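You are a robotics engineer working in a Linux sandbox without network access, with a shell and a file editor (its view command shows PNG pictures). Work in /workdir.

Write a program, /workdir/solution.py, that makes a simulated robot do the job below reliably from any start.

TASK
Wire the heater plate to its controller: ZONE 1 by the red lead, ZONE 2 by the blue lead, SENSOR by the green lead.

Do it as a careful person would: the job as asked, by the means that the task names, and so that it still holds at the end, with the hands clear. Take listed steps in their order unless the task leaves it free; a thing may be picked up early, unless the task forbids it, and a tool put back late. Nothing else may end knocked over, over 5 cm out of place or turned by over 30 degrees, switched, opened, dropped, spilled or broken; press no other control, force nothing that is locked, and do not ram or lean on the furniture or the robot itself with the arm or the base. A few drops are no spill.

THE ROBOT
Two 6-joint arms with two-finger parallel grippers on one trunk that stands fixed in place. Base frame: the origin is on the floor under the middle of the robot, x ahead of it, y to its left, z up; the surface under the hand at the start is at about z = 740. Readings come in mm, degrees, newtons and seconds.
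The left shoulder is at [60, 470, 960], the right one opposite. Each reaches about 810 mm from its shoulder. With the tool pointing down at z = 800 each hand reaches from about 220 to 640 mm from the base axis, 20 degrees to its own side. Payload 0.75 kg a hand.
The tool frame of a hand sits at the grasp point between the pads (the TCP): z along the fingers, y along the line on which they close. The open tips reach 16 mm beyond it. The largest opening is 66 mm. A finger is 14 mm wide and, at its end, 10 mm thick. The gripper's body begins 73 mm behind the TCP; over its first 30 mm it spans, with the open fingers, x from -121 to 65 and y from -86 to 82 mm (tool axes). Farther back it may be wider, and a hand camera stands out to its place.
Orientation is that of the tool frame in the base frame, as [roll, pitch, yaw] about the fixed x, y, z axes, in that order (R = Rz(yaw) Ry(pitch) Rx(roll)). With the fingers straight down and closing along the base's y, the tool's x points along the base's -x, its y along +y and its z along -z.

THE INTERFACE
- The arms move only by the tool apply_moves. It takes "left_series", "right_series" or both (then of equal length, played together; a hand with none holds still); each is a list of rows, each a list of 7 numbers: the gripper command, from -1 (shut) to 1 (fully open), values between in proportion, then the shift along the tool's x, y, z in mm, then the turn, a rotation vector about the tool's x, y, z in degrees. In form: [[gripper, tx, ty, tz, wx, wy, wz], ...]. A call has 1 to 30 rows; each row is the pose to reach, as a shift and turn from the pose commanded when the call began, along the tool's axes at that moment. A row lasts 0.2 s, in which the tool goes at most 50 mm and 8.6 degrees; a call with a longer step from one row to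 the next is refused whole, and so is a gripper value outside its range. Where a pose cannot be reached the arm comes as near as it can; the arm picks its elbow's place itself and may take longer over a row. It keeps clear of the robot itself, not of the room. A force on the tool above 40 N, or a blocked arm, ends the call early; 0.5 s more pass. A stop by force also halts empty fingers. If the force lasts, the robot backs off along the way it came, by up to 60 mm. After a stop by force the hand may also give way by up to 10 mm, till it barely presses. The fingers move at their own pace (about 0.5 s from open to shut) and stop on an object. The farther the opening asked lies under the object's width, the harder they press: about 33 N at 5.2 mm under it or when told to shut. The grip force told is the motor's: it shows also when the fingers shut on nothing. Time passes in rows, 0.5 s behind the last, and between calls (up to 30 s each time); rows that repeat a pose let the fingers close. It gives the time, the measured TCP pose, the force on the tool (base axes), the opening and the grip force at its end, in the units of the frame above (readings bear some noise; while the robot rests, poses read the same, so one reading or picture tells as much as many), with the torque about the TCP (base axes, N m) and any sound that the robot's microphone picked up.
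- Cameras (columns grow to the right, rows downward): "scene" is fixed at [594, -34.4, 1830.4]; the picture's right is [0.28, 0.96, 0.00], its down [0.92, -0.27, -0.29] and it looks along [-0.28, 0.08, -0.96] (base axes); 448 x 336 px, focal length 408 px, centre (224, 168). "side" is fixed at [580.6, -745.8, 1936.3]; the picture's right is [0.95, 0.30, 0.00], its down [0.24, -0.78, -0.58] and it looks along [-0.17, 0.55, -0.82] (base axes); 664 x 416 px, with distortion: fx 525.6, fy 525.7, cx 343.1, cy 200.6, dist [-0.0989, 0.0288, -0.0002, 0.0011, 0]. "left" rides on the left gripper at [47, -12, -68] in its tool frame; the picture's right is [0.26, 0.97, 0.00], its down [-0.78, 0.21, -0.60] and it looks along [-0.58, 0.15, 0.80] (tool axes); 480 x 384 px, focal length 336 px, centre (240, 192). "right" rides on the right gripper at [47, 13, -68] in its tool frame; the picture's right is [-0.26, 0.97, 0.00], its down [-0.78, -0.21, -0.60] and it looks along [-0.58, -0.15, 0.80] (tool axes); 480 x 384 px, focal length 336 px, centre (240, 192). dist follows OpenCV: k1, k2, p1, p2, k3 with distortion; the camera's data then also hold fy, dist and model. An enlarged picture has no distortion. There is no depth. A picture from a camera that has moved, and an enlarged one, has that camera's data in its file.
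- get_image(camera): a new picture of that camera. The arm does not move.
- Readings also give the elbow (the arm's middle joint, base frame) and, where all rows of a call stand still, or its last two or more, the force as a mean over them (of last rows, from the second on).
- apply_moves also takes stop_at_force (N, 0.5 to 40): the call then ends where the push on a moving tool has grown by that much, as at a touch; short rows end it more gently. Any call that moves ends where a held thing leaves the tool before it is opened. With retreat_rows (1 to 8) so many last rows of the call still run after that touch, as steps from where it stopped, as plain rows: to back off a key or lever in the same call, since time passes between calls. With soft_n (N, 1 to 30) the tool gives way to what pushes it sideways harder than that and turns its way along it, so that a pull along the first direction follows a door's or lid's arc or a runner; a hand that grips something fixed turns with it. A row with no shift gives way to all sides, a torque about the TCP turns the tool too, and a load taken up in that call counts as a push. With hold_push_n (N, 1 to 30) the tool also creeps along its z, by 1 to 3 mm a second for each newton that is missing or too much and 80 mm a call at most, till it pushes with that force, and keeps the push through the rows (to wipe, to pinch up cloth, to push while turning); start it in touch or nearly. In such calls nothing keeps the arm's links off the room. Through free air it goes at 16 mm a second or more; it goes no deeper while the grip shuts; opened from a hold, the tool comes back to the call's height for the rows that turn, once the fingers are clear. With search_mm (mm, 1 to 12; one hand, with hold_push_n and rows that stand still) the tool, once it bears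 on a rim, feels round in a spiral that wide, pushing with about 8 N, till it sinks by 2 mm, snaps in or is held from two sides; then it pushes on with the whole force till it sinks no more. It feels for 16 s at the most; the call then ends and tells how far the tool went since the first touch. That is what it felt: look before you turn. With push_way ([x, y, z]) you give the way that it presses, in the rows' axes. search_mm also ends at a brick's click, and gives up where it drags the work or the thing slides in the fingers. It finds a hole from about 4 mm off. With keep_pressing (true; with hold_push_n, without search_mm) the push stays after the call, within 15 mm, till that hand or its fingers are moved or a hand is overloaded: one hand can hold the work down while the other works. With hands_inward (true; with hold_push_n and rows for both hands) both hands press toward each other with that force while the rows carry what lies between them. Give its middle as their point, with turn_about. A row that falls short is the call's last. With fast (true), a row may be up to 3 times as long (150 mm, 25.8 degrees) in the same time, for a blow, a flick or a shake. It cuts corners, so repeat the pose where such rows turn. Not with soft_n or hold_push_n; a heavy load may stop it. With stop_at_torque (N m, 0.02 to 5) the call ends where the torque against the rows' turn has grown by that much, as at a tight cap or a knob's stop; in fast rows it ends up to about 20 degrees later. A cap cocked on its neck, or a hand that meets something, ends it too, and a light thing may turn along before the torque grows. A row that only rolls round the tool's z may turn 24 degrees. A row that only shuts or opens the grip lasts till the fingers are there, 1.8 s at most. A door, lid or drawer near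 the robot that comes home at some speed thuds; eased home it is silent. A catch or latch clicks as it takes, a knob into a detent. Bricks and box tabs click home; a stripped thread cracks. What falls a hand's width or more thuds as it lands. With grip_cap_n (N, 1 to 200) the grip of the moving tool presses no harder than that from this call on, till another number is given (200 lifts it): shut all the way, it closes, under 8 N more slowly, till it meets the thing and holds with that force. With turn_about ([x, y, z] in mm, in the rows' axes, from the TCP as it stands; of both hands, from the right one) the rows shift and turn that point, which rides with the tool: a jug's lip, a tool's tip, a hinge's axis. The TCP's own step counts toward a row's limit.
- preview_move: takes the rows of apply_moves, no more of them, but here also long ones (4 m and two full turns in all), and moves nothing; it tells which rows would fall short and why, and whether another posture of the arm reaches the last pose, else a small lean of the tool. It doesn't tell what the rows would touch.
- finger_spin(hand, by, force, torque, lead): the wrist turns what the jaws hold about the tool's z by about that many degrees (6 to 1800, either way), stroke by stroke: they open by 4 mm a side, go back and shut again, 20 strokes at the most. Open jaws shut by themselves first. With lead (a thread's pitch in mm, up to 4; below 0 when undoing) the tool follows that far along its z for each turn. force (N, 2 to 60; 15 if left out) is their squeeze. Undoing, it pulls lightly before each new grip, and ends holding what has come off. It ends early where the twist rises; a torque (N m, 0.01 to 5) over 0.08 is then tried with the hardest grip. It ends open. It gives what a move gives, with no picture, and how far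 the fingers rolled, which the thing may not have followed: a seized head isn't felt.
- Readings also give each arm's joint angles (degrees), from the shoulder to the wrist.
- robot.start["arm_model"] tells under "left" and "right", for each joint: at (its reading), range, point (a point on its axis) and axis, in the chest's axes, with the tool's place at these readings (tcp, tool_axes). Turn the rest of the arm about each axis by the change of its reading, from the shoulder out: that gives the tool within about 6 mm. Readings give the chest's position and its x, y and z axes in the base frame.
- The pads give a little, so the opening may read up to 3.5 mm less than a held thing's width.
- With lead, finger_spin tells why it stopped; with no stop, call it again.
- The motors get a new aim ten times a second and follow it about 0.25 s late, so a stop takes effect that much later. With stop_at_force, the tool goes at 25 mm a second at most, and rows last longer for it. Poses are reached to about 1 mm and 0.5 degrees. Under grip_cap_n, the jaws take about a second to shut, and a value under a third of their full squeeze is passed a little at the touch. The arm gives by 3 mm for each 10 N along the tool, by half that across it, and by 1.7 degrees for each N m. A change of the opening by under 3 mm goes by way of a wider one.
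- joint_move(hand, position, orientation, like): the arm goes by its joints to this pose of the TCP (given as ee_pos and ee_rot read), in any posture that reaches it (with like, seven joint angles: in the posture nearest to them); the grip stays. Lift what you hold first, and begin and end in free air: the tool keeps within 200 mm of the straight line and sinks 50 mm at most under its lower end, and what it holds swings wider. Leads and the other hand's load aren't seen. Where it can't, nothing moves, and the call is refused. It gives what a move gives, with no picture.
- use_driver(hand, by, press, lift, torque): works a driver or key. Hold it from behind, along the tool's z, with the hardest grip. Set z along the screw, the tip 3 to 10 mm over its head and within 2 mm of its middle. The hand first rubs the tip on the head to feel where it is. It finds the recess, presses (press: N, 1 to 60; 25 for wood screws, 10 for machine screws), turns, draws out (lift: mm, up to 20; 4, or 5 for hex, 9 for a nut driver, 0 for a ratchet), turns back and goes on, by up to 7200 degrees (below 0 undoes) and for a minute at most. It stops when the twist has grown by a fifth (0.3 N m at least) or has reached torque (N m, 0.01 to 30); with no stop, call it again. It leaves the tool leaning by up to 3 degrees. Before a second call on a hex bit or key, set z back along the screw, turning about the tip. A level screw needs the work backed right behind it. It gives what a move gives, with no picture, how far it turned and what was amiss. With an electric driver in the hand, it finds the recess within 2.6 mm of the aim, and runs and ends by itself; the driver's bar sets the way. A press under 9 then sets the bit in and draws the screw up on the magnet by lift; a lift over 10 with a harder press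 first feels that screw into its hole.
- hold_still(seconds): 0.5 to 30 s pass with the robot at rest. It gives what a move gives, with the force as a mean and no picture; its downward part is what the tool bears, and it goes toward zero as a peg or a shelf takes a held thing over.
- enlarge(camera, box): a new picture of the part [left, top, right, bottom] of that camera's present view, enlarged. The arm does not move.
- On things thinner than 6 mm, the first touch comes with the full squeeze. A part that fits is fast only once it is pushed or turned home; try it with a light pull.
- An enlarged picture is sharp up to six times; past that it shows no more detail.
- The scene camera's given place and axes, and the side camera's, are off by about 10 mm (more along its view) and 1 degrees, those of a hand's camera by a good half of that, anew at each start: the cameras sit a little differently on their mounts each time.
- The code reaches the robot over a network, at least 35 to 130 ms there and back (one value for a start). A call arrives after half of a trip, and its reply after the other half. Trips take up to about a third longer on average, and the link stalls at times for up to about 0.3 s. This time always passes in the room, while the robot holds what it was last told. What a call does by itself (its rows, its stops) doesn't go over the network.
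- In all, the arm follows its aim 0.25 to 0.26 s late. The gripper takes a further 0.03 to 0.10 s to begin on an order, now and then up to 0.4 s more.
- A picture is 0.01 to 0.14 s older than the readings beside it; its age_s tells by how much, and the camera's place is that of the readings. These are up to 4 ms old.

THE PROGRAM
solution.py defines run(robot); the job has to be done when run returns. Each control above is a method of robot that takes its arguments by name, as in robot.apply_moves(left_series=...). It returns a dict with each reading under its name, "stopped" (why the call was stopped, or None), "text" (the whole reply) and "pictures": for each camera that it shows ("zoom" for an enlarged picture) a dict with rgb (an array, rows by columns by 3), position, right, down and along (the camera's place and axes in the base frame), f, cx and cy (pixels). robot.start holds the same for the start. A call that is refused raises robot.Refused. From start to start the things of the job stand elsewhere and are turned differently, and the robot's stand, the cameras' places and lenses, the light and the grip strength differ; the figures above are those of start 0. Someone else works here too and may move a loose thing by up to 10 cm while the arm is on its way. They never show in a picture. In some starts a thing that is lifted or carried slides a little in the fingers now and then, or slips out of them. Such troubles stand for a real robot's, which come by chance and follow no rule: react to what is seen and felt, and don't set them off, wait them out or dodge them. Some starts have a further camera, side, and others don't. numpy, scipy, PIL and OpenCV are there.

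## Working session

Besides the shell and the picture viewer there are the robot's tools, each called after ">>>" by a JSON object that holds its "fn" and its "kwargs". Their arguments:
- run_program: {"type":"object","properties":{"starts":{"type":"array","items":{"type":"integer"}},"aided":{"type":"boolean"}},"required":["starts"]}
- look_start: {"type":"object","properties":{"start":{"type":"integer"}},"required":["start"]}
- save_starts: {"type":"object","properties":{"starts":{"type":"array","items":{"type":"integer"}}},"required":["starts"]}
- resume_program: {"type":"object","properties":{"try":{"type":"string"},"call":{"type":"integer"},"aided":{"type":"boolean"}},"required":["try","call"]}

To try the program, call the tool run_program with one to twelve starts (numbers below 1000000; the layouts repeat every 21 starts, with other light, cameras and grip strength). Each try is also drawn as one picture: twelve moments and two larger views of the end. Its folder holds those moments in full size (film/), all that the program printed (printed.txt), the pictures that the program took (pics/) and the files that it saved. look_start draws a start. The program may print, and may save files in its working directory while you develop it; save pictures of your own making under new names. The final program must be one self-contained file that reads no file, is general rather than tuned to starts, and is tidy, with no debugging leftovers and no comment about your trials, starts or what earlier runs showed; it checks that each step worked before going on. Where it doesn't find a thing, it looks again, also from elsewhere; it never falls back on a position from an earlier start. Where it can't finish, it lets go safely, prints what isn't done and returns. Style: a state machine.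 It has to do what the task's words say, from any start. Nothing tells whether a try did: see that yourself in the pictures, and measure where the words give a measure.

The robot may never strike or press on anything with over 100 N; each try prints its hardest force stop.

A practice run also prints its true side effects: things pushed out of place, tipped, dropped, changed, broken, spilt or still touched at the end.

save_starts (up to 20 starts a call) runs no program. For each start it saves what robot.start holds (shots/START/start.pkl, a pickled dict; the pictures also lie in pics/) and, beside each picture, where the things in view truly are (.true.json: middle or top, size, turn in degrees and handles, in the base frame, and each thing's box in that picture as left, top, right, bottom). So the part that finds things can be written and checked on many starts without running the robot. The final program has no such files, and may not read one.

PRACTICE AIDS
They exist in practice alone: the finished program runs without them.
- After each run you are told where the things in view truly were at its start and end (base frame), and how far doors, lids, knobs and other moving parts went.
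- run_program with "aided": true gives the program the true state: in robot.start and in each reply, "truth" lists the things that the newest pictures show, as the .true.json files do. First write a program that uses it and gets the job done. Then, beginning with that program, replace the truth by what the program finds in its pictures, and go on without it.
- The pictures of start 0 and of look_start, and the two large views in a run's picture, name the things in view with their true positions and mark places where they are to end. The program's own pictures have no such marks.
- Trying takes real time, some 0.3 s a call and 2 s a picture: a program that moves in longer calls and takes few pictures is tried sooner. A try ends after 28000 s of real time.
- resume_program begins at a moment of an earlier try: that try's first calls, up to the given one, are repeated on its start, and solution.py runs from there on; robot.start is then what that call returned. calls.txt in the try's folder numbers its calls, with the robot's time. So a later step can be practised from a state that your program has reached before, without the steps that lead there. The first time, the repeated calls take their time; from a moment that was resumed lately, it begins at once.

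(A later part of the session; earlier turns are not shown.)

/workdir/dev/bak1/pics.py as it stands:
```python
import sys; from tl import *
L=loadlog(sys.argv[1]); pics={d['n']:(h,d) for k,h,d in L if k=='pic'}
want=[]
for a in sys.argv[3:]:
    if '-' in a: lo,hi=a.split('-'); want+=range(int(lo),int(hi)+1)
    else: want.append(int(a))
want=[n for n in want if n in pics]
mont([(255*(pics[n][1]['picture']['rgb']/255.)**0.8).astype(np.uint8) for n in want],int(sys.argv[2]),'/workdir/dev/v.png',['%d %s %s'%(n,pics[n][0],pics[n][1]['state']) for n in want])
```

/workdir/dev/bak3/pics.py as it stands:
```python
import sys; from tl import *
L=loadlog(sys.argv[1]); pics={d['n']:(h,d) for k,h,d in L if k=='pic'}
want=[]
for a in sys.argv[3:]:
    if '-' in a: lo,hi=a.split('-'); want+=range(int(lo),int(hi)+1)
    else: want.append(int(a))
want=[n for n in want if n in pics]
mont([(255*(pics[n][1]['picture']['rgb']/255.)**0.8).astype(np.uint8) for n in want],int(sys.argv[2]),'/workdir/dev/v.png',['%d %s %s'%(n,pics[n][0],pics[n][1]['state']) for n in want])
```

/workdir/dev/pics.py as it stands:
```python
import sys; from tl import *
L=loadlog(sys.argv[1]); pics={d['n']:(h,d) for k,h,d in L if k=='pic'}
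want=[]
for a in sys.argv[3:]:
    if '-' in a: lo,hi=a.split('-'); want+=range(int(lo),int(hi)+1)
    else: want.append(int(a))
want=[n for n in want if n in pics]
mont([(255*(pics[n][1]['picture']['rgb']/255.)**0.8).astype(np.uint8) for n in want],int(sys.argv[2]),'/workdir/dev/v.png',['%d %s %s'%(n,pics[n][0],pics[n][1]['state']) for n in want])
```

>>> {"fn": "run_program", "kwargs": {"starts": [2,3,4,8,9,10,13,15,16,17,18,19], "aided": true}}

```text
start 2: the program ran to its end; ended at 381 s after 275 calls; force stops 0; side effects: none; picture: runs/024_start2/film.png
truly, at the start (base frame, mm): red lead middle [427.0, -19.0, 744.0]; red plug middle [454.0, 255.0, 749.0], turned -37.0 degrees; red plug middle [479.0, -290.0, 749.0], turned -137.0 degrees; blue lead middle [337.0, 50.0, 744.0]; blue plug middle [377.0, 323.0, 749.0], turned -40.0 degrees; blue plug middle [377.0, -223.0, 749.0], turned -140.0 degrees; green lead middle [248.0, 80.0, 744.0]; green plug middle [285.0, 353.0, 749.0], turned -40.0 degrees; green plug middle [290.0, -192.0, 749.0], turned -139.0 degrees; heat controller middle [634.0, 228.0, 805.0], turned -85.0 degrees; heater plate middle [583.0, -44.0, 781.0], turned -86.0 degrees
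truly, at the end (base frame, mm): red lead middle [394.0, 84.0, 761.0]; red plug middle [538.0, 282.0, 785.0], turned -85.0 degrees; red plug middle [461.0, -114.0, 785.0], turned -86.0 degrees; blue lead middle [356.0, 123.0, 764.0]; blue plug middle [543.0, 221.0, 785.0], turned -85.0 degrees; blue plug middle [453.0, 10.0, 785.0], turned -86.0 degrees; green lead middle [361.0, 67.0, 769.0]; green plug middle [548.0, 159.0, 785.0], turned -86.0 degrees; green plug middle [457.0, -52.0, 785.0], turned -87.0 degrees; heat controller middle [634.0, 228.0, 805.0], turned -85.0 degrees
pics 86 {'hover': 6, 'grip': 6, 'push': 7, 'inspect': 1}

start 3: the program ran to its end; ended at 448 s after 315 calls; force stops 0; side effects: none; picture: runs/024_start3/film.png
truly, at the start (base frame, mm): red lead middle [428.0, 109.0, 744.0]; red plug middle [454.0, 383.0, 749.0], turned -37.0 degrees; red plug middle [480.0, -162.0, 749.0], turned -137.0 degrees; blue lead middle [383.0, 18.0, 744.0]; blue plug middle [458.0, 282.0, 750.0], turned -48.0 degrees; blue plug middle [385.0, -258.0, 749.0], turned -148.0 degrees; green lead middle [252.0, 23.0, 744.0]; green plug middle [262.0, 299.0, 749.0], turned -34.0 degrees; green plug middle [319.0, -244.0, 749.0], turned -134.0 degrees; heater plate middle [660.0, -44.0, 781.0], turned -76.0 degrees; heat controller middle [608.0, 263.0, 805.0], turned -77.0 degrees
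truly, at the end (base frame, mm): red lead middle [444.0, 68.0, 759.0]; red plug middle [505.0, 303.0, 784.0], turned -77.0 degrees; red plug middle [551.0, -134.0, 785.0], turned -77.0 degrees; blue lead middle [382.0, 91.0, 763.0]; blue plug middle [519.0, 242.0, 785.0], turned -77.0 degrees; blue plug middle [522.0, -14.0, 785.0], turned -76.0 degrees; green lead middle [397.0, 28.0, 767.0]; green plug middle [534.0, 182.0, 785.0], turned -77.0 degrees; green plug middle [537.0, -74.0, 785.0], turned -76.0 degrees; heat controller middle [608.0, 263.0, 805.0], turned -77.0 degrees
pics 102 {'hover': 8, 'grip': 8, 'set_down': 2, 'push': 6, 'inspect': 1}

start 4: the program ran to its end; ended at 468 s after 331 calls; force stops 0; side effects: none; picture: runs/024_start4/film.png
truly, at the start (base frame, mm): red lead middle [412.0, 12.0, 744.0]; red plug middle [446.0, 285.0, 750.0], turned -39.0 degrees; red plug middle [458.0, -260.0, 749.0], turned -139.0 degrees; blue lead middle [437.0, 86.0, 744.0]; blue plug middle [439.0, 362.0, 749.0], turned -32.0 degrees; blue plug middle [513.0, -179.0, 749.0], turned -132.0 degrees; green lead middle [260.0, 25.0, 744.0]; green plug middle [299.0, 298.0, 749.0], turned -40.0 degrees; green plug middle [299.0, -248.0, 749.0], turned -140.0 degrees; heat controller middle [580.0, 190.0, 805.0], turned -82.0 degrees
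truly, at the end (base frame, mm): red lead middle [446.0, 6.0, 766.0]; red plug middle [481.0, 239.0, 785.0], turned -81.0 degrees; red plug middle [581.0, -198.0, 785.0], turned -81.0 degrees; blue lead middle [417.0, -8.0, 775.0]; blue plug middle [489.0, 178.0, 785.0], turned -82.0 degrees; blue plug middle [558.0, -76.0, 784.0], turned 68.0 degrees; green lead middle [398.0, -40.0, 762.0]; green plug middle [497.0, 116.0, 785.0], turned -83.0 degrees; green plug middle [571.0, -137.0, 784.0], turned -79.0 degrees; heat controller middle [580.0, 190.0, 805.0], turned -82.0 degrees
pics 105 {'hover': 8, 'grip': 8, 'set_down': 2, 'push': 8, 'inspect': 1}

start 8: the program ran to its end; ended at 82 s after 32 calls; force stops 0; side effects: none; picture: runs/024_start8/film.png
truly, at the start (base frame, mm): red lead middle [490.0, 57.0, 744.0]; red plug middle [577.0, 319.0, 749.0], turned -50.0 degrees; red plug middle [481.0, -218.0, 749.0], turned -150.0 degrees; blue lead middle [344.0, 20.0, 744.0]; blue plug middle [373.0, 295.0, 749.0], turned -36.0 degrees; blue plug middle [402.0, -250.0, 749.0], turned -136.0 degrees; green lead middle [319.0, -134.0, 744.0]; green plug middle [313.0, 144.0, 749.0], turned -27.0 degrees; green plug middle [413.0, -392.0, 749.0], turned -129.0 degrees; heater plate middle [666.0, -199.0, 781.0], turned -84.0 degrees; heat controller middle [638.0, 97.0, 805.0], turned -70.0 degrees
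truly, at the end (base frame, mm): red lead middle [490.0, 57.0, 744.0]; red plug middle [577.0, 319.0, 749.0], turned -50.0 degrees; red plug middle [481.0, -218.0, 749.0], turned -150.0 degrees; blue lead middle [344.0, 20.0, 744.0]; blue plug middle [373.0, 295.0, 749.0], turned -36.0 degrees; blue plug middle [402.0, -250.0, 749.0], turned -136.0 degrees; green lead middle [319.0, -134.0, 744.0]; green plug middle [313.0, 144.0, 749.0], turned -27.0 degrees; green plug middle [413.0, -392.0, 749.0], turned -129.0 degrees
The controller wasn't found.
Not done: the red lead isn't in ZONE 1 of the controller.
Not done: the blue lead isn't in ZONE 2 of the controller.
Not done: the green lead isn't in SENSOR of the controller.
Not done: the red lead isn't in ZONE 1 of the heater plate.
Not done: the blue lead isn't in ZONE 2 of the heater plate.
Not done: the green lead isn't in SENSOR of the heater plate.
pics 13 {}

start 9: the program ran to its end; ended at 630 s after 444 calls; force stops 1, the hardest at 40 N; side effects: none; picture: runs/024_start9/film.png
truly, at the start (base frame, mm): red lead middle [449.0, -63.0, 745.0]; red plug middle [452.0, 217.0, 749.0], turned -31.0 degrees; red plug middle [533.0, -321.0, 749.0], turned -131.0 degrees; blue lead middle [337.0, -50.0, 744.0]; blue plug middle [377.0, 223.0, 749.0], turned -40.0 degrees; blue plug middle [377.0, -323.0, 749.0], turned -140.0 degrees; green lead middle [234.0, -28.0, 744.0]; green plug middle [267.0, 245.0, 749.0], turned -39.0 degrees; green plug middle [279.0, -300.0, 749.0], turned -139.0 degrees; heat controller middle [585.0, 116.0, 805.0], turned -80.0 degrees; heater plate middle [578.0, -148.0, 781.0], turned -92.0 degrees
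truly, at the end (base frame, mm): red lead middle [348.0, -35.0, 764.0]; red plug middle [485.0, 161.0, 785.0], turned -80.0 degrees; red plug middle [449.0, -206.0, 785.0], turned -91.0 degrees; blue lead middle [327.0, 7.0, 764.0]; blue plug middle [495.0, 100.0, 785.0], turned -80.0 degrees; blue plug middle [453.0, -82.0, 784.0], turned -91.0 degrees; green lead middle [333.0, -42.0, 768.0]; green plug middle [506.0, 39.0, 785.0], turned -81.0 degrees; green plug middle [451.0, -143.0, 785.0], turned -92.0 degrees; heater plate middle [578.0, -148.0, 781.0], turned -92.0 degrees; heat controller middle [585.0, 116.0, 805.0], turned -80.0 degrees
pics 141 {'hover': 13, 'grip': 12, 'set_down': 5, 'push': 7, 'recover': 2, 'inspect': 1}

start 10: the program ran to its end; ended at 468 s after 317 calls; force stops 0; side effects: none; picture: runs/024_start10/film.png
truly, at the start (base frame, mm): red lead middle [446.0, -90.0, 744.0]; red plug middle [456.0, 185.0, 749.0], turned -34.0 degrees; red plug middle [514.0, -358.0, 749.0], turned -134.0 degrees; blue lead middle [316.0, 108.0, 744.0]; blue plug middle [372.0, 378.0, 749.0], turned -44.0 degrees; blue plug middle [339.0, -166.0, 749.0], turned -143.0 degrees; green lead middle [261.0, -73.0, 744.0]; green plug middle [283.0, 202.0, 749.0], turned -36.0 degrees; green plug middle [317.0, -342.0, 749.0], turned -136.0 degrees; heater plate middle [599.0, -77.0, 781.0], turned -90.0 degrees; heat controller middle [607.0, 166.0, 805.0], turned -87.0 degrees
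truly, at the end (base frame, mm): red lead middle [372.0, 42.0, 760.0]; red plug middle [512.0, 222.0, 785.0], turned -87.0 degrees; red plug middle [472.0, -138.0, 785.0], turned -90.0 degrees; blue lead middle [347.0, 81.0, 764.0]; blue plug middle [516.0, 160.0, 785.0], turned -87.0 degrees; blue plug middle [473.0, -14.0, 785.0], turned -90.0 degrees; green lead middle [349.0, 16.0, 766.0]; green plug middle [519.0, 99.0, 785.0], turned -88.0 degrees; green plug middle [472.0, -76.0, 785.0], turned -90.0 degrees; heat controller middle [607.0, 166.0, 805.0], turned -87.0 degrees
pics 106 {'search': 1, 'hover': 7, 'grip': 7, 'set_down': 1, 'push': 6, 'find_lead': 1, 'inspect': 1}

start 13: the program ran to its end; ended at 378 s after 263 calls; force stops 0; side effects: none; picture: runs/024_start13/film.png
truly, at the start (base frame, mm): red lead middle [367.0, 154.0, 744.0]; red plug middle [430.0, 422.0, 749.0], turned -45.0 degrees; red plug middle [382.0, -121.0, 749.0], turned -145.0 degrees; blue lead middle [262.0, 184.0, 744.0]; blue plug middle [287.0, 458.0, 749.0], turned -37.0 degrees; blue plug middle [315.0, -87.0, 749.0], turned -137.0 degrees; green lead middle [248.0, 108.0, 744.0]; green plug middle [294.0, 379.0, 750.0], turned -42.0 degrees; green plug middle [281.0, -166.0, 749.0], turned -141.0 degrees; heater plate middle [658.0, -62.0, 781.0], turned -64.0 degrees; heat controller middle [615.0, 216.0, 805.0], turned -87.0 degrees
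truly, at the end (base frame, mm): red lead middle [477.0, 36.0, 769.0]; red plug middle [520.0, 273.0, 785.0], turned -85.0 degrees; red plug middle [572.0, -173.0, 784.0], turned -65.0 degrees; blue lead middle [396.0, 37.0, 762.0]; blue plug middle [524.0, 212.0, 785.0], turned -87.0 degrees; blue plug middle [517.0, -62.0, 785.0], turned -64.0 degrees; green lead middle [402.0, -1.0, 763.0]; green plug middle [527.0, 150.0, 785.0], turned -87.0 degrees; green plug middle [544.0, -118.0, 784.0], turned -62.0 degrees; heat controller middle [615.0, 216.0, 805.0], turned -87.0 degrees
pics 83 {'hover': 6, 'grip': 6, 'push': 6, 'inspect': 1}

start 15: the program ran to its end; ended at 513 s after 347 calls; force stops 0; side effects: none; picture: runs/024_start15/film.png
truly, at the start (base frame, mm): red lead middle [502.0, 73.0, 744.0]; red plug middle [542.0, 346.0, 749.0], turned -40.0 degrees; red plug middle [541.0, -200.0, 749.0], turned -140.0 degrees; blue lead middle [387.0, 0.0, 744.0]; blue plug middle [427.0, 273.0, 749.0], turned -40.0 degrees; blue plug middle [427.0, -273.0, 749.0], turned -140.0 degrees; green lead middle [289.0, 26.0, 744.0]; green plug middle [323.0, 300.0, 749.0], turned -39.0 degrees; green plug middle [333.0, -246.0, 749.0], turned -139.0 degrees; heat controller middle [634.0, 177.0, 805.0], turned -107.0 degrees; heater plate middle [707.0, -85.0, 781.0], turned -94.0 degrees
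truly, at the end (base frame, mm): red lead middle [471.0, 75.0, 761.0]; red plug middle [564.0, 263.0, 785.0], turned -106.0 degrees; red plug middle [577.0, -138.0, 785.0], turned -94.0 degrees; blue lead middle [424.0, 97.0, 765.0]; blue plug middle [546.0, 204.0, 785.0], turned -106.0 degrees; blue plug middle [586.0, -15.0, 785.0], turned -93.0 degrees; green lead middle [415.0, 38.0, 763.0]; green plug middle [529.0, 144.0, 785.0], turned -107.0 degrees; green plug middle [581.0, -76.0, 785.0], turned -94.0 degrees; heat controller middle [634.0, 177.0, 805.0], turned -107.0 degrees
pics 111 {'hover': 9, 'grip': 9, 'set_down': 2, 'push': 6, 'recover': 1, 'inspect': 1}

start 16: the program ran to its end; ended at 494 s after 333 calls; force stops 0; side effects: none; picture: runs/024_start16/film.png
truly, at the start (base frame, mm): red lead middle [388.0, 0.0, 744.0]; red plug middle [412.0, 274.0, 749.0], turned -37.0 degrees; red plug middle [442.0, -271.0, 749.0], turned -137.0 degrees; blue lead middle [456.0, -140.0, 747.0]; blue plug middle [481.0, 135.0, 749.0], turned -37.0 degrees; blue plug middle [507.0, -411.0, 749.0], turned -137.0 degrees; green lead middle [280.0, -46.0, 744.0]; green plug middle [341.0, 222.0, 749.0], turned -45.0 degrees; green plug middle [297.0, -321.0, 749.0], turned -145.0 degrees; heat controller middle [620.0, 78.0, 805.0], turned -90.0 degrees
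truly, at the end (base frame, mm): red lead middle [425.0, -73.0, 767.0]; red plug middle [528.0, 139.0, 785.0], turned -88.0 degrees; red plug middle [529.0, -274.0, 785.0], turned -81.0 degrees; blue lead middle [403.0, -81.0, 775.0]; blue plug middle [529.0, 78.0, 785.0], turned -90.0 degrees; blue plug middle [509.0, -152.0, 785.0], turned -80.0 degrees; green lead middle [396.0, -102.0, 769.0]; green plug middle [527.0, 17.0, 785.0], turned -92.0 degrees; green plug middle [519.0, -213.0, 785.0], turned -81.0 degrees; heater plate middle [644.0, -193.0, 781.0], turned -81.0 degrees
pics 109 {'hover': 9, 'grip': 8, 'set_down': 2, 'push': 6, 'inspect': 1}

start 17: the program ran to its end; ended at 474 s after 332 calls; force stops 1, the hardest at 40 N; side effects: none; picture: runs/024_start17/film.png
truly, at the start (base frame, mm): red lead middle [354.0, 174.0, 744.0]; red plug middle [346.0, 449.0, 749.0], turned -30.0 degrees; red plug middle [439.0, -89.0, 749.0], turned -130.0 degrees; blue lead middle [434.0, -75.0, 747.0]; blue plug middle [434.0, 202.0, 749.0], turned -31.0 degrees; blue plug middle [523.0, -336.0, 749.0], turned -131.0 degrees; green lead middle [292.0, 77.0, 744.0]; green plug middle [364.0, 343.0, 750.0], turned -47.0 degrees; green plug middle [298.0, -198.0, 749.0], turned -147.0 degrees; heater plate middle [603.0, -70.0, 781.0], turned -90.0 degrees; heat controller middle [616.0, 195.0, 805.0], turned -93.0 degrees
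truly, at the end (base frame, mm): red lead middle [397.0, 76.0, 759.0]; red plug middle [528.0, 261.0, 785.0], turned -93.0 degrees; red plug middle [476.0, -131.0, 785.0], turned -91.0 degrees; blue lead middle [356.0, 108.0, 764.0]; blue plug middle [525.0, 199.0, 785.0], turned -93.0 degrees; blue plug middle [477.0, -7.0, 785.0], turned -90.0 degrees; green lead middle [355.0, 45.0, 767.0]; green plug middle [522.0, 137.0, 785.0], turned -93.0 degrees; green plug middle [477.0, -70.0, 785.0], turned -89.0 degrees; heat controller middle [616.0, 195.0, 805.0], turned -93.0 degrees
pics 107 {'hover': 8, 'grip': 8, 'set_down': 2, 'push': 6, 'inspect': 1}

start 18: the program ran to its end; ended at 724 s after 488 calls; force stops 1, the hardest at 40 N; side effects: none; picture: runs/024_start18/film.png
truly, at the start (base frame, mm): red lead middle [367.0, 127.0, 744.0]; red plug middle [446.0, 391.0, 749.0], turned -49.0 degrees; red plug middle [366.0, -149.0, 749.0], turned -149.0 degrees; blue lead middle [397.0, -72.0, 744.0]; blue plug middle [441.0, 200.0, 749.0], turned -41.0 degrees; blue plug middle [432.0, -345.0, 749.0], turned -141.0 degrees; green lead middle [243.0, -11.0, 744.0]; green plug middle [299.0, 259.0, 749.0], turned -44.0 degrees; green plug middle [265.0, -286.0, 749.0], turned -144.0 degrees; heater plate middle [676.0, -158.0, 781.0], turned -97.0 degrees
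truly, at the end (base frame, mm): red lead middle [472.0, 28.0, 761.0]; red plug middle [561.0, 226.0, 785.0], turned -109.0 degrees; red plug middle [543.0, -204.0, 785.0], turned -98.0 degrees; blue lead middle [474.0, 112.0, 768.0]; blue plug middle [539.0, 167.0, 784.0], turned -114.0 degrees; blue plug middle [558.0, -81.0, 784.0], turned -96.0 degrees; green lead middle [398.0, -5.0, 762.0]; green plug middle [520.0, 109.0, 785.0], turned -109.0 degrees; green plug middle [551.0, -143.0, 785.0], turned -97.0 degrees; heat controller middle [626.0, 138.0, 805.0], turned -109.0 degrees
pics 153 {'hover': 16, 'grip': 13, 'set_down': 5, 'push': 6, 'recover': 6, 'inspect': 1}

start 19: the program ran to its end; ended at 446 s after 308 calls; force stops 0; side effects: none; picture: runs/024_start19/film.png
truly, at the start (base frame, mm): red lead middle [369.0, 151.0, 744.0]; red plug middle [383.0, 426.0, 749.0], turned -35.0 degrees; red plug middle [434.0, -117.0, 749.0], turned -135.0 degrees; blue lead middle [337.0, 50.0, 744.0]; blue plug middle [377.0, 323.0, 749.0], turned -40.0 degrees; blue plug middle [377.0, -223.0, 749.0], turned -140.0 degrees; green lead middle [226.0, 82.0, 744.0]; green plug middle [272.0, 354.0, 749.0], turned -41.0 degrees; green plug middle [259.0, -191.0, 749.0], turned -141.0 degrees; heat controller middle [610.0, 244.0, 805.0], turned -90.0 degrees; heater plate middle [651.0, -97.0, 781.0], turned -107.0 degrees
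truly, at the end (base frame, mm): red lead middle [410.0, 104.0, 764.0]; red plug middle [517.0, 305.0, 785.0], turned -88.0 degrees; red plug middle [512.0, -120.0, 785.0], turned -107.0 degrees; blue lead middle [404.0, 123.0, 770.0]; blue plug middle [518.0, 243.0, 785.0], turned -90.0 degrees; blue plug middle [549.0, -2.0, 785.0], turned -106.0 degrees; green lead middle [382.0, 67.0, 765.0]; green plug middle [518.0, 181.0, 785.0], turned -90.0 degrees; green plug middle [530.0, -61.0, 785.0], turned -107.0 degrees; heat controller middle [610.0, 244.0, 805.0], turned -90.0 degrees
pics 101 {'hover': 7, 'grip': 7, 'set_down': 1, 'push': 7, 'inspect': 1}
```

```bash
cd /workdir/dev; cat ../runs/024_start8/log.txt | cut -c1-150; python3 pics.py 024_start8 4 0-7; python3 an.py 024 | grep -v -E "^  \[[a-z]+ [CH] #[0-9]+\] h\([^)]*\) push snap *$"
```

```text
CALIBRATE 0s call 0
  mount [ 38.7 -11.3 -56.7] [ 0.2  0.  -0.2] 0.86
  mount [ 42.   14.  -74.5] [-0.  -0.5  0.4] 1.0
READ_FACES 10s call 2
FINISH 76s call 31
024_start10 
  [blue H ASIDE #13] h(R 22 0 0 0) SET_DOWN@18 
  [red C #33] FIND_LEAD@32 SEARCH@32 h(L 40 0 0 0) push snap 
024_start13 
024_start15 
  [blue C ASIDE #14] h(L 22 0 0 0) SET_DOWN@19 
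  [red C #24] h(L 28 16 0 180) SET_DOWN@29 h(L 28 0 0 0) push snap 
  [green C #79] h(L 22 0 0 0) SLIP:carry RECOVER@84 h(L 28 0 0 0) push snap 
024_start16 
  [blue C ASIDE #12] h(L 34 -16 0 0) SET_DOWN@17 
  [blue C #60] h(L 22 0 0 0) 
  [green C ASIDE #62] h(L 10 0 0 0) SET_DOWN@67 
024_start17 
  [blue C ASIDE #12] h(L 22 0 0 0) SET_DOWN@17 
  [green C ASIDE #49] h(L 28 0 0 0) SET_DOWN@54 
  [green H #96] h(R 16 0 0 0) W25.2 F40:grip W34.1 push snap
024_start18 
  [blue C ASIDE #12] h(L 22 0 0 0) SET_DOWN@17 
  [red H #32] h(R 28 0 0 0) 
  [blue H ASIDE #34] h(R 22 0 0 0) SET_DOWN@39 SLIP:set_down RECOVER@39 
  [red H #44] h(R 28 0 0 0) 
  [blue H ASIDE #46] h(R 22 0 0 0) SET_DOWN@51 
  [blue C #82] h(L 28 0 0 0) F40:descend RECOVER@85 h(L 40 0 0 0) held?grip@91 RECOVER@91 SLIP:recover RECOVER@91 h(L 28 0 0 0) push snap 
  [green C #110] h(L 34 0 0 180) SET_DOWN@115 h(L 22 0 0 0) push snap 
  [green H #126] h(R 10 0 -12 0) held?grip@131 RECOVER@131 SLIP:recover RECOVER@131 h(R 10 0 -12 0) SET_DOWN@141 h(R 28 0 0 0) push snap
024_start19 
  [red H #26] h(R 28 0 0 0) push push snap 
  [green H #82] h(R 4 0 -12 0) SET_DOWN@89 h(R 22 0 0 0) push snap
024_start2 
  [blue H #37] h(R 22 0 0 0) push push snap 
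024_start3 
  [blue C ASIDE #16] h(L 40 0 0 0) SET_DOWN@21 
  [green C #85] h(L 10 0 12 0) SET_DOWN@90 h(L 22 0 0 0) push snap
024_start4 
  [blue H ASIDE #12] h(R 28 16 0 0) SET_DOWN@17 
  [red H #33] h(R 34 0 0 0) push push snap 
  [blue C #50] h(L 28 0 0 180) SET_DOWN@55 h(L 28 0 0 0) push snap 
  [blue H #67] h(R 28 0 -12 0) push push snap 
024_start8 
024_start9 
  [red H #12] h(R 16 0 12 180) SET_DOWN@17 h(R 22 0 0 0) 
  [blue H ASIDE #20] h(R 34 0 0 0) SET_DOWN@25 
  [blue C ASIDE #30] h(L 22 0 0 0) SET_DOWN@35 
  [red C #40] h(L 28 16 0 180) SET_DOWN@45 h(L 28 0 0 0) push snap 
  [blue C #85] h(L 28 0 0 0) push push snap 
  [green H #114] h(R 4 0 0 0) W21.3 F40:grip W34.4 held?grip@119 RECOVER@119 SLIP:recover RECOVER@119 h(R 4 0 0 0) SET_DOWN@129 h(R 22 0 0 0) push snap
```

View /workdir/dev/v.png

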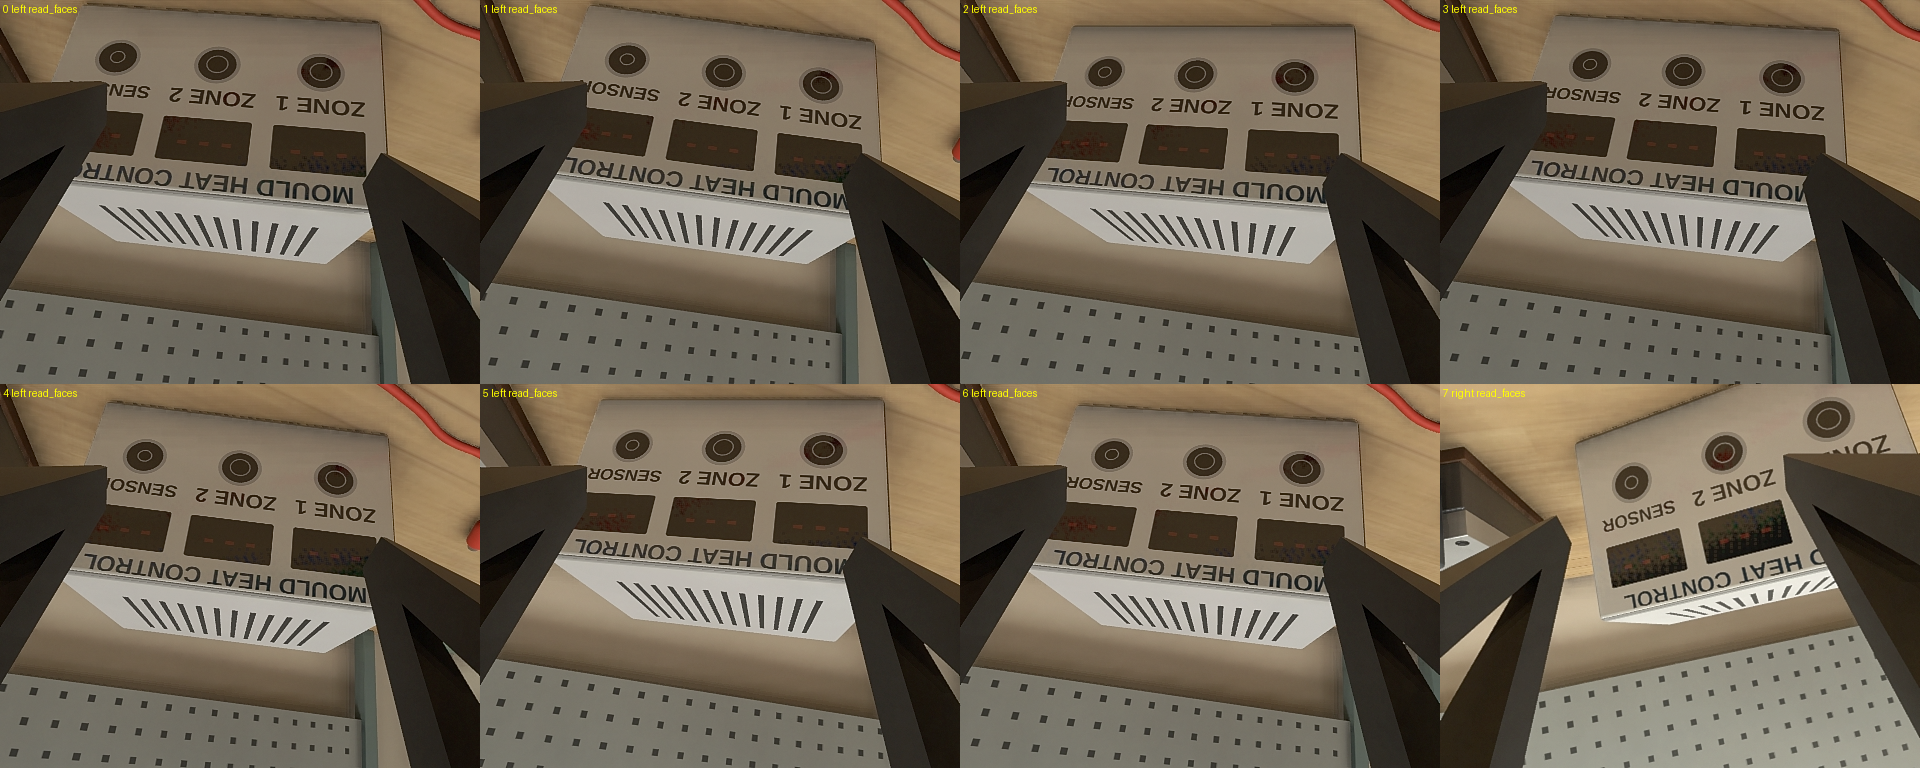

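```bash
cd /workdir/dev; wc -l geo.py hand.py plug.py face.py kin.py arm.py world.py plan.py main.py dbg.py; cat face.py
```

```text
  203 geo.py
   52 hand.py
  164 plug.py
  173 face.py
   62 kin.py
  165 arm.py
  184 world.py
  197 plan.py
  569 main.py
   91 dbg.py
 1860 total


# A face's frame lies in its middle socket, with x into the device, y to the left and z up.
SOCKET_Z = TABLE_Z + 44.5
SOCKET_PITCH = 63.0
SOCKETS = np.array([(0, SOCKET_PITCH, 0), (0, 0, 0), (0, -SOCKET_PITCH, 0)])
DISC_RADIUS, RIM_RADIUS = 11.7, 14.35


class FaceModel:
    """The printed front of a device: its edges, and the look of one socket."""

    def __init__(self, dark, bottom, top):
        self.dark = dark
        parts = []
        angle = np.linspace(0, 2 * np.pi, 40, endpoint=False)
        radial = np.c_[0 * angle, np.cos(angle), np.sin(angle)]
        round_way = np.c_[0 * angle, -np.sin(angle), np.cos(angle)]

        def add(points, tangents, outward, polarity):
            parts.append((points, tangents, np.broadcast_to(outward, points.shape), np.full(len(points), polarity)))

        for socket in SOCKETS:
            add(socket + DISC_RADIUS * radial, round_way, radial, 1)
            if dark:
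                add(socket + RIM_RADIUS * radial, round_way, radial, -1)
                continue
            for side in (-1, 1):
                add(*line_points(socket + (0, side * 25.3, 43), socket + (0, side * 25.3, 64), 5), (0, side, 0), 1)
            for z, side in ((39.9, -1), (67.1, 1)):
                add(*line_points(socket + (0, -22, z), socket + (0, 22, z), 7), (0, 0, side), 1)
        for side in (-1, 1):
            add(*line_points((0, side * 99.8, bottom + 6), (0, side * 99.8, top - 6), 12), (0, side, 0), 0)
        add(*line_points((0, -92, bottom), (0, 92, bottom), 24), (0, 0, -1), 1 if dark else -1)
        self.points, self.tangents, self.outward, self.polarity = (np.concatenate(x) for x in zip(*parts))

        radius = np.hypot(*np.meshgrid(np.arange(-18, 19), np.arange(-18, 19)))
        shades = (0, 1, 0.1) if dark else (0, 0.7, 1)
        look = np.select([radius < DISC_RADIUS, radius < RIM_RADIUS], shades[:2], shades[2])
        self.socket_look = cv2.GaussianBlur(look.astype(np.float32), (0, 0), 1.2)


def face_edges(view, model, pose):
    return image_normals(view, pose(model.points), model.tangents @ pose.R.T, model.outward @ pose.R.T)


def fit_face(view, model, guess, prior, covariance, reaches, noise=1.0):
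    """A face's pose, its covariance, and how many of the edge points in view agree, of how many."""
    hidden = view.hidden | lead_mask(view)

    def match(pose, reach):
        pixels, normals = face_edges(view, model, pose)
        offsets, strength = edge_offsets(view.grey, pixels, normals, reach, model.polarity)
        found = pixels + offsets[:, None] * normals
        good = view.sees(pixels, hidden) & view.sees(found, hidden) & (strength > 2 + 0.06 * sample(view.grey, found))
        yield view, model.points[good], normals[good], found[good]

    pose, covariance, agreeing = fit_pose(guess, match, prior, covariance, reaches, noise)
    return pose, covariance, agreeing, view.sees(view.project(pose(model.points)), hidden).sum()


def track_face(view, model, prior, covariance):
    """As fit_face, for a face that is known to about a centimetre."""
    hidden = view.hidden | lead_mask(view)
    blurred = cv2.GaussianBlur(np.log(view.grey + 10), (0, 0), 1.5)
    _, normals = face_edges(view, model, prior)
    span = np.linspace(-3, 3, 21) * np.sqrt(np.trace(covariance[:3, :3]) / 3).clip(1.5, 5)
    shifts = np.array(list(itertools.product(span, span, [0]))) @ view.pose.R.T
    pixels = view.project(prior(model.points) + shifts[:, None])
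    step = (sample(blurred, pixels + 2.5 * normals) - sample(blurred, pixels - 2.5 * normals)) * model.polarity
    guess = prior.moved(shifts[(np.clip(step, -0.5, 0.5) * view.sees(pixels, hidden)).sum(1).argmax()])
    return fit_face(view, model, guess, prior, covariance, (6, 4, 3, 2), noise=2.5)


def flatten(view, pose, ys, zs):
    """The picture as it lies on the plane x = 0 of pose, seen from the front, and where it is in view."""
    y, z = np.meshgrid(ys, zs)
    world = pose(np.stack([0 * y, y, z], -1))
    pixels = view.project(world).astype(np.float32)
    image = cv2.remap(view.grey, pixels, None, cv2.INTER_LINEAR, borderMode=cv2.BORDER_REPLICATE)
    return image, view.sees(pixels) & (view.depth(world) > 30)


def socket_candidates(view, model):
    """Places that look like a socket, as (likeness, place, yaw), best first."""
    found = []
    for yaw, distance in itertools.product((-30, -15, 0, 15, 30), 110 * 1.11 ** np.arange(17)):
        plane = level((*view.pose.p[:2], SOCKET_Z), yaw) @ Pose(p=(distance, 0, 0))
        ys = np.arange(0.9 * distance + 20, -0.9 * distance - 20, -1.0)
        zs = np.arange(32 + 0.12 * distance, -32 - 0.12 * distance, -1.0)
        image, seen = flatten(view, plane, ys, zs)
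        likeness = cv2.matchTemplate(image, model.socket_look, cv2.TM_CCOEFF_NORMED)
        contrast = cv2.matchTemplate(image, model.socket_look, cv2.TM_CCOEFF)
        likeness *= seen[18:-18, 18:-18] & (contrast > 800)
        peaks = (likeness > 0.5) & (likeness == cv2.dilate(likeness, np.ones((15, 15))))
        for row, col in zip(*np.nonzero(peaks)):
            found.append((likeness[row, col], plane((0, ys[col + 18], zs[row + 18])), yaw))
    distinct = []
    for candidate in sorted(found, key=lambda c: -c[0]):
        pixel = view.project(candidate[1])
        if all(np.linalg.norm(pixel - view.project(c[1])) > 12 for c in distinct):
            distinct.append(candidate)
    return distinct[:8]


def pose_from_sockets(view, start, slots, pixels):
    """A nearly upright face whose sockets of these slots lie at these pixels."""
    def match(pose, reach):
        for normal in np.eye(2):
            yield view, SOCKETS[slots], np.tile(normal, (len(slots), 1)), pixels

    return fit_pose(start, match, start, variances(15, 15, 15, 3, 3, 15), (40, 20, 6))[0]


def find_face(view, model):
    """The pose of the face, wherever it is in the view, or None."""
    candidates = socket_candidates(view, model)
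    guesses = []
    for (_, place, yaw), slot in itertools.product(candidates[:4], range(3)):
        start = level(place, yaw) @ Pose(p=-SOCKETS[slot])
        slots, pixels = [slot], [view.project(place)]
        for other in set(range(3)) - {slot}:
            expected = view.project(start(SOCKETS[other]))
            misses = [np.linalg.norm(view.project(c[1]) - expected) for c in candidates]
            if min(misses) < 0.4 * np.linalg.norm(expected - pixels[0]) / abs(other - slot):
                slots.append(other)
                pixels.append(view.project(candidates[np.argmin(misses)][1]))
        guesses.append(pose_from_sockets(view, start, slots, np.array(pixels)))
    best, most = None, 0
    for guess in guesses:
        size = view.f / view.depth(guess.p)
        prior = level((*guess.p[:2], SOCKET_Z), guess.yaw)
        reaches = np.maximum(np.array([5, 4, 3, 2, 1, 0]) * size, 2)
        pose, _, agreeing, seen = fit_face(view, model, guess, prior, variances(40, 40, 20, 4, 4, 20), reaches)
        if agreeing > max(most, 70, 0.6 * seen) and pose.R[2, 2] > np.cos(np.radians(12)):
            best, most = pose, agreeing
    return best


GLYPH_WIDTHS = {"Z": 61, "O": 78, "N": 72, "E": 67, "S": 67, "R": 72, " ": 28, "1": 56, "2": 56}


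def lettering(text):
    """A word in bold capitals, light on dark."""
    cells = []
    for letter in text:
        cell = np.zeros((72, GLYPH_WIDTHS[letter]), np.float32)
        if letter != " ":
            ink = cv2.putText(np.zeros((160, 160), np.uint8), letter, (20, 130), cv2.FONT_HERSHEY_SIMPLEX, 4, 255, 14)
            x, y, width, height = cv2.boundingRect(ink)
            drawn = cell[:, 5:-18] if letter == "1" else cell[:, 5:-5]
            drawn[:] = cv2.resize(ink[y:y + height, x:x + width], drawn.shape[::-1], interpolation=cv2.INTER_AREA)
        if letter == "1":
            cell[-11:, 6:-3] = 255
        cells.append(cell)
    return np.pad(np.hstack(cells), ((14, 14), (0, 0)))


def read_labels(view, model, face, labels):
    """The socket that bears each label, or None if the print isn't clear."""
    looks = [[cv2.GaussianBlur(cv2.resize(word, size, interpolation=cv2.INTER_AREA), (0, 0), 1.2)
              for size in itertools.product(range(121, 140, 3), (30, 35))] for word in map(lettering, labels)]
    likeness = np.zeros((len(labels), len(SOCKETS)))
    for slot, socket in enumerate(SOCKETS):
        image, seen = flatten(view, face @ Pose(p=socket), np.arange(31, -31, -0.4), np.arange(36, 15, -0.4))
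        if seen.mean() > 0.9:
            image = image if model.dark else -image
            likeness[:, slot] = [max(cv2.matchTemplate(image, look, cv2.TM_CCOEFF_NORMED).max() for look in sizes)
                                 for sizes in looks]
    rows = np.arange(len(labels))
    second, best = sorted(itertools.permutations(rows), key=lambda slots: likeness[rows, slots].sum())[-2:]
    margin = likeness[rows, best].sum() - likeness[rows, second].sum()
    return SOCKETS[list(best)] if likeness[rows, best].min() > 0.55 and margin > 0.04 else None
```

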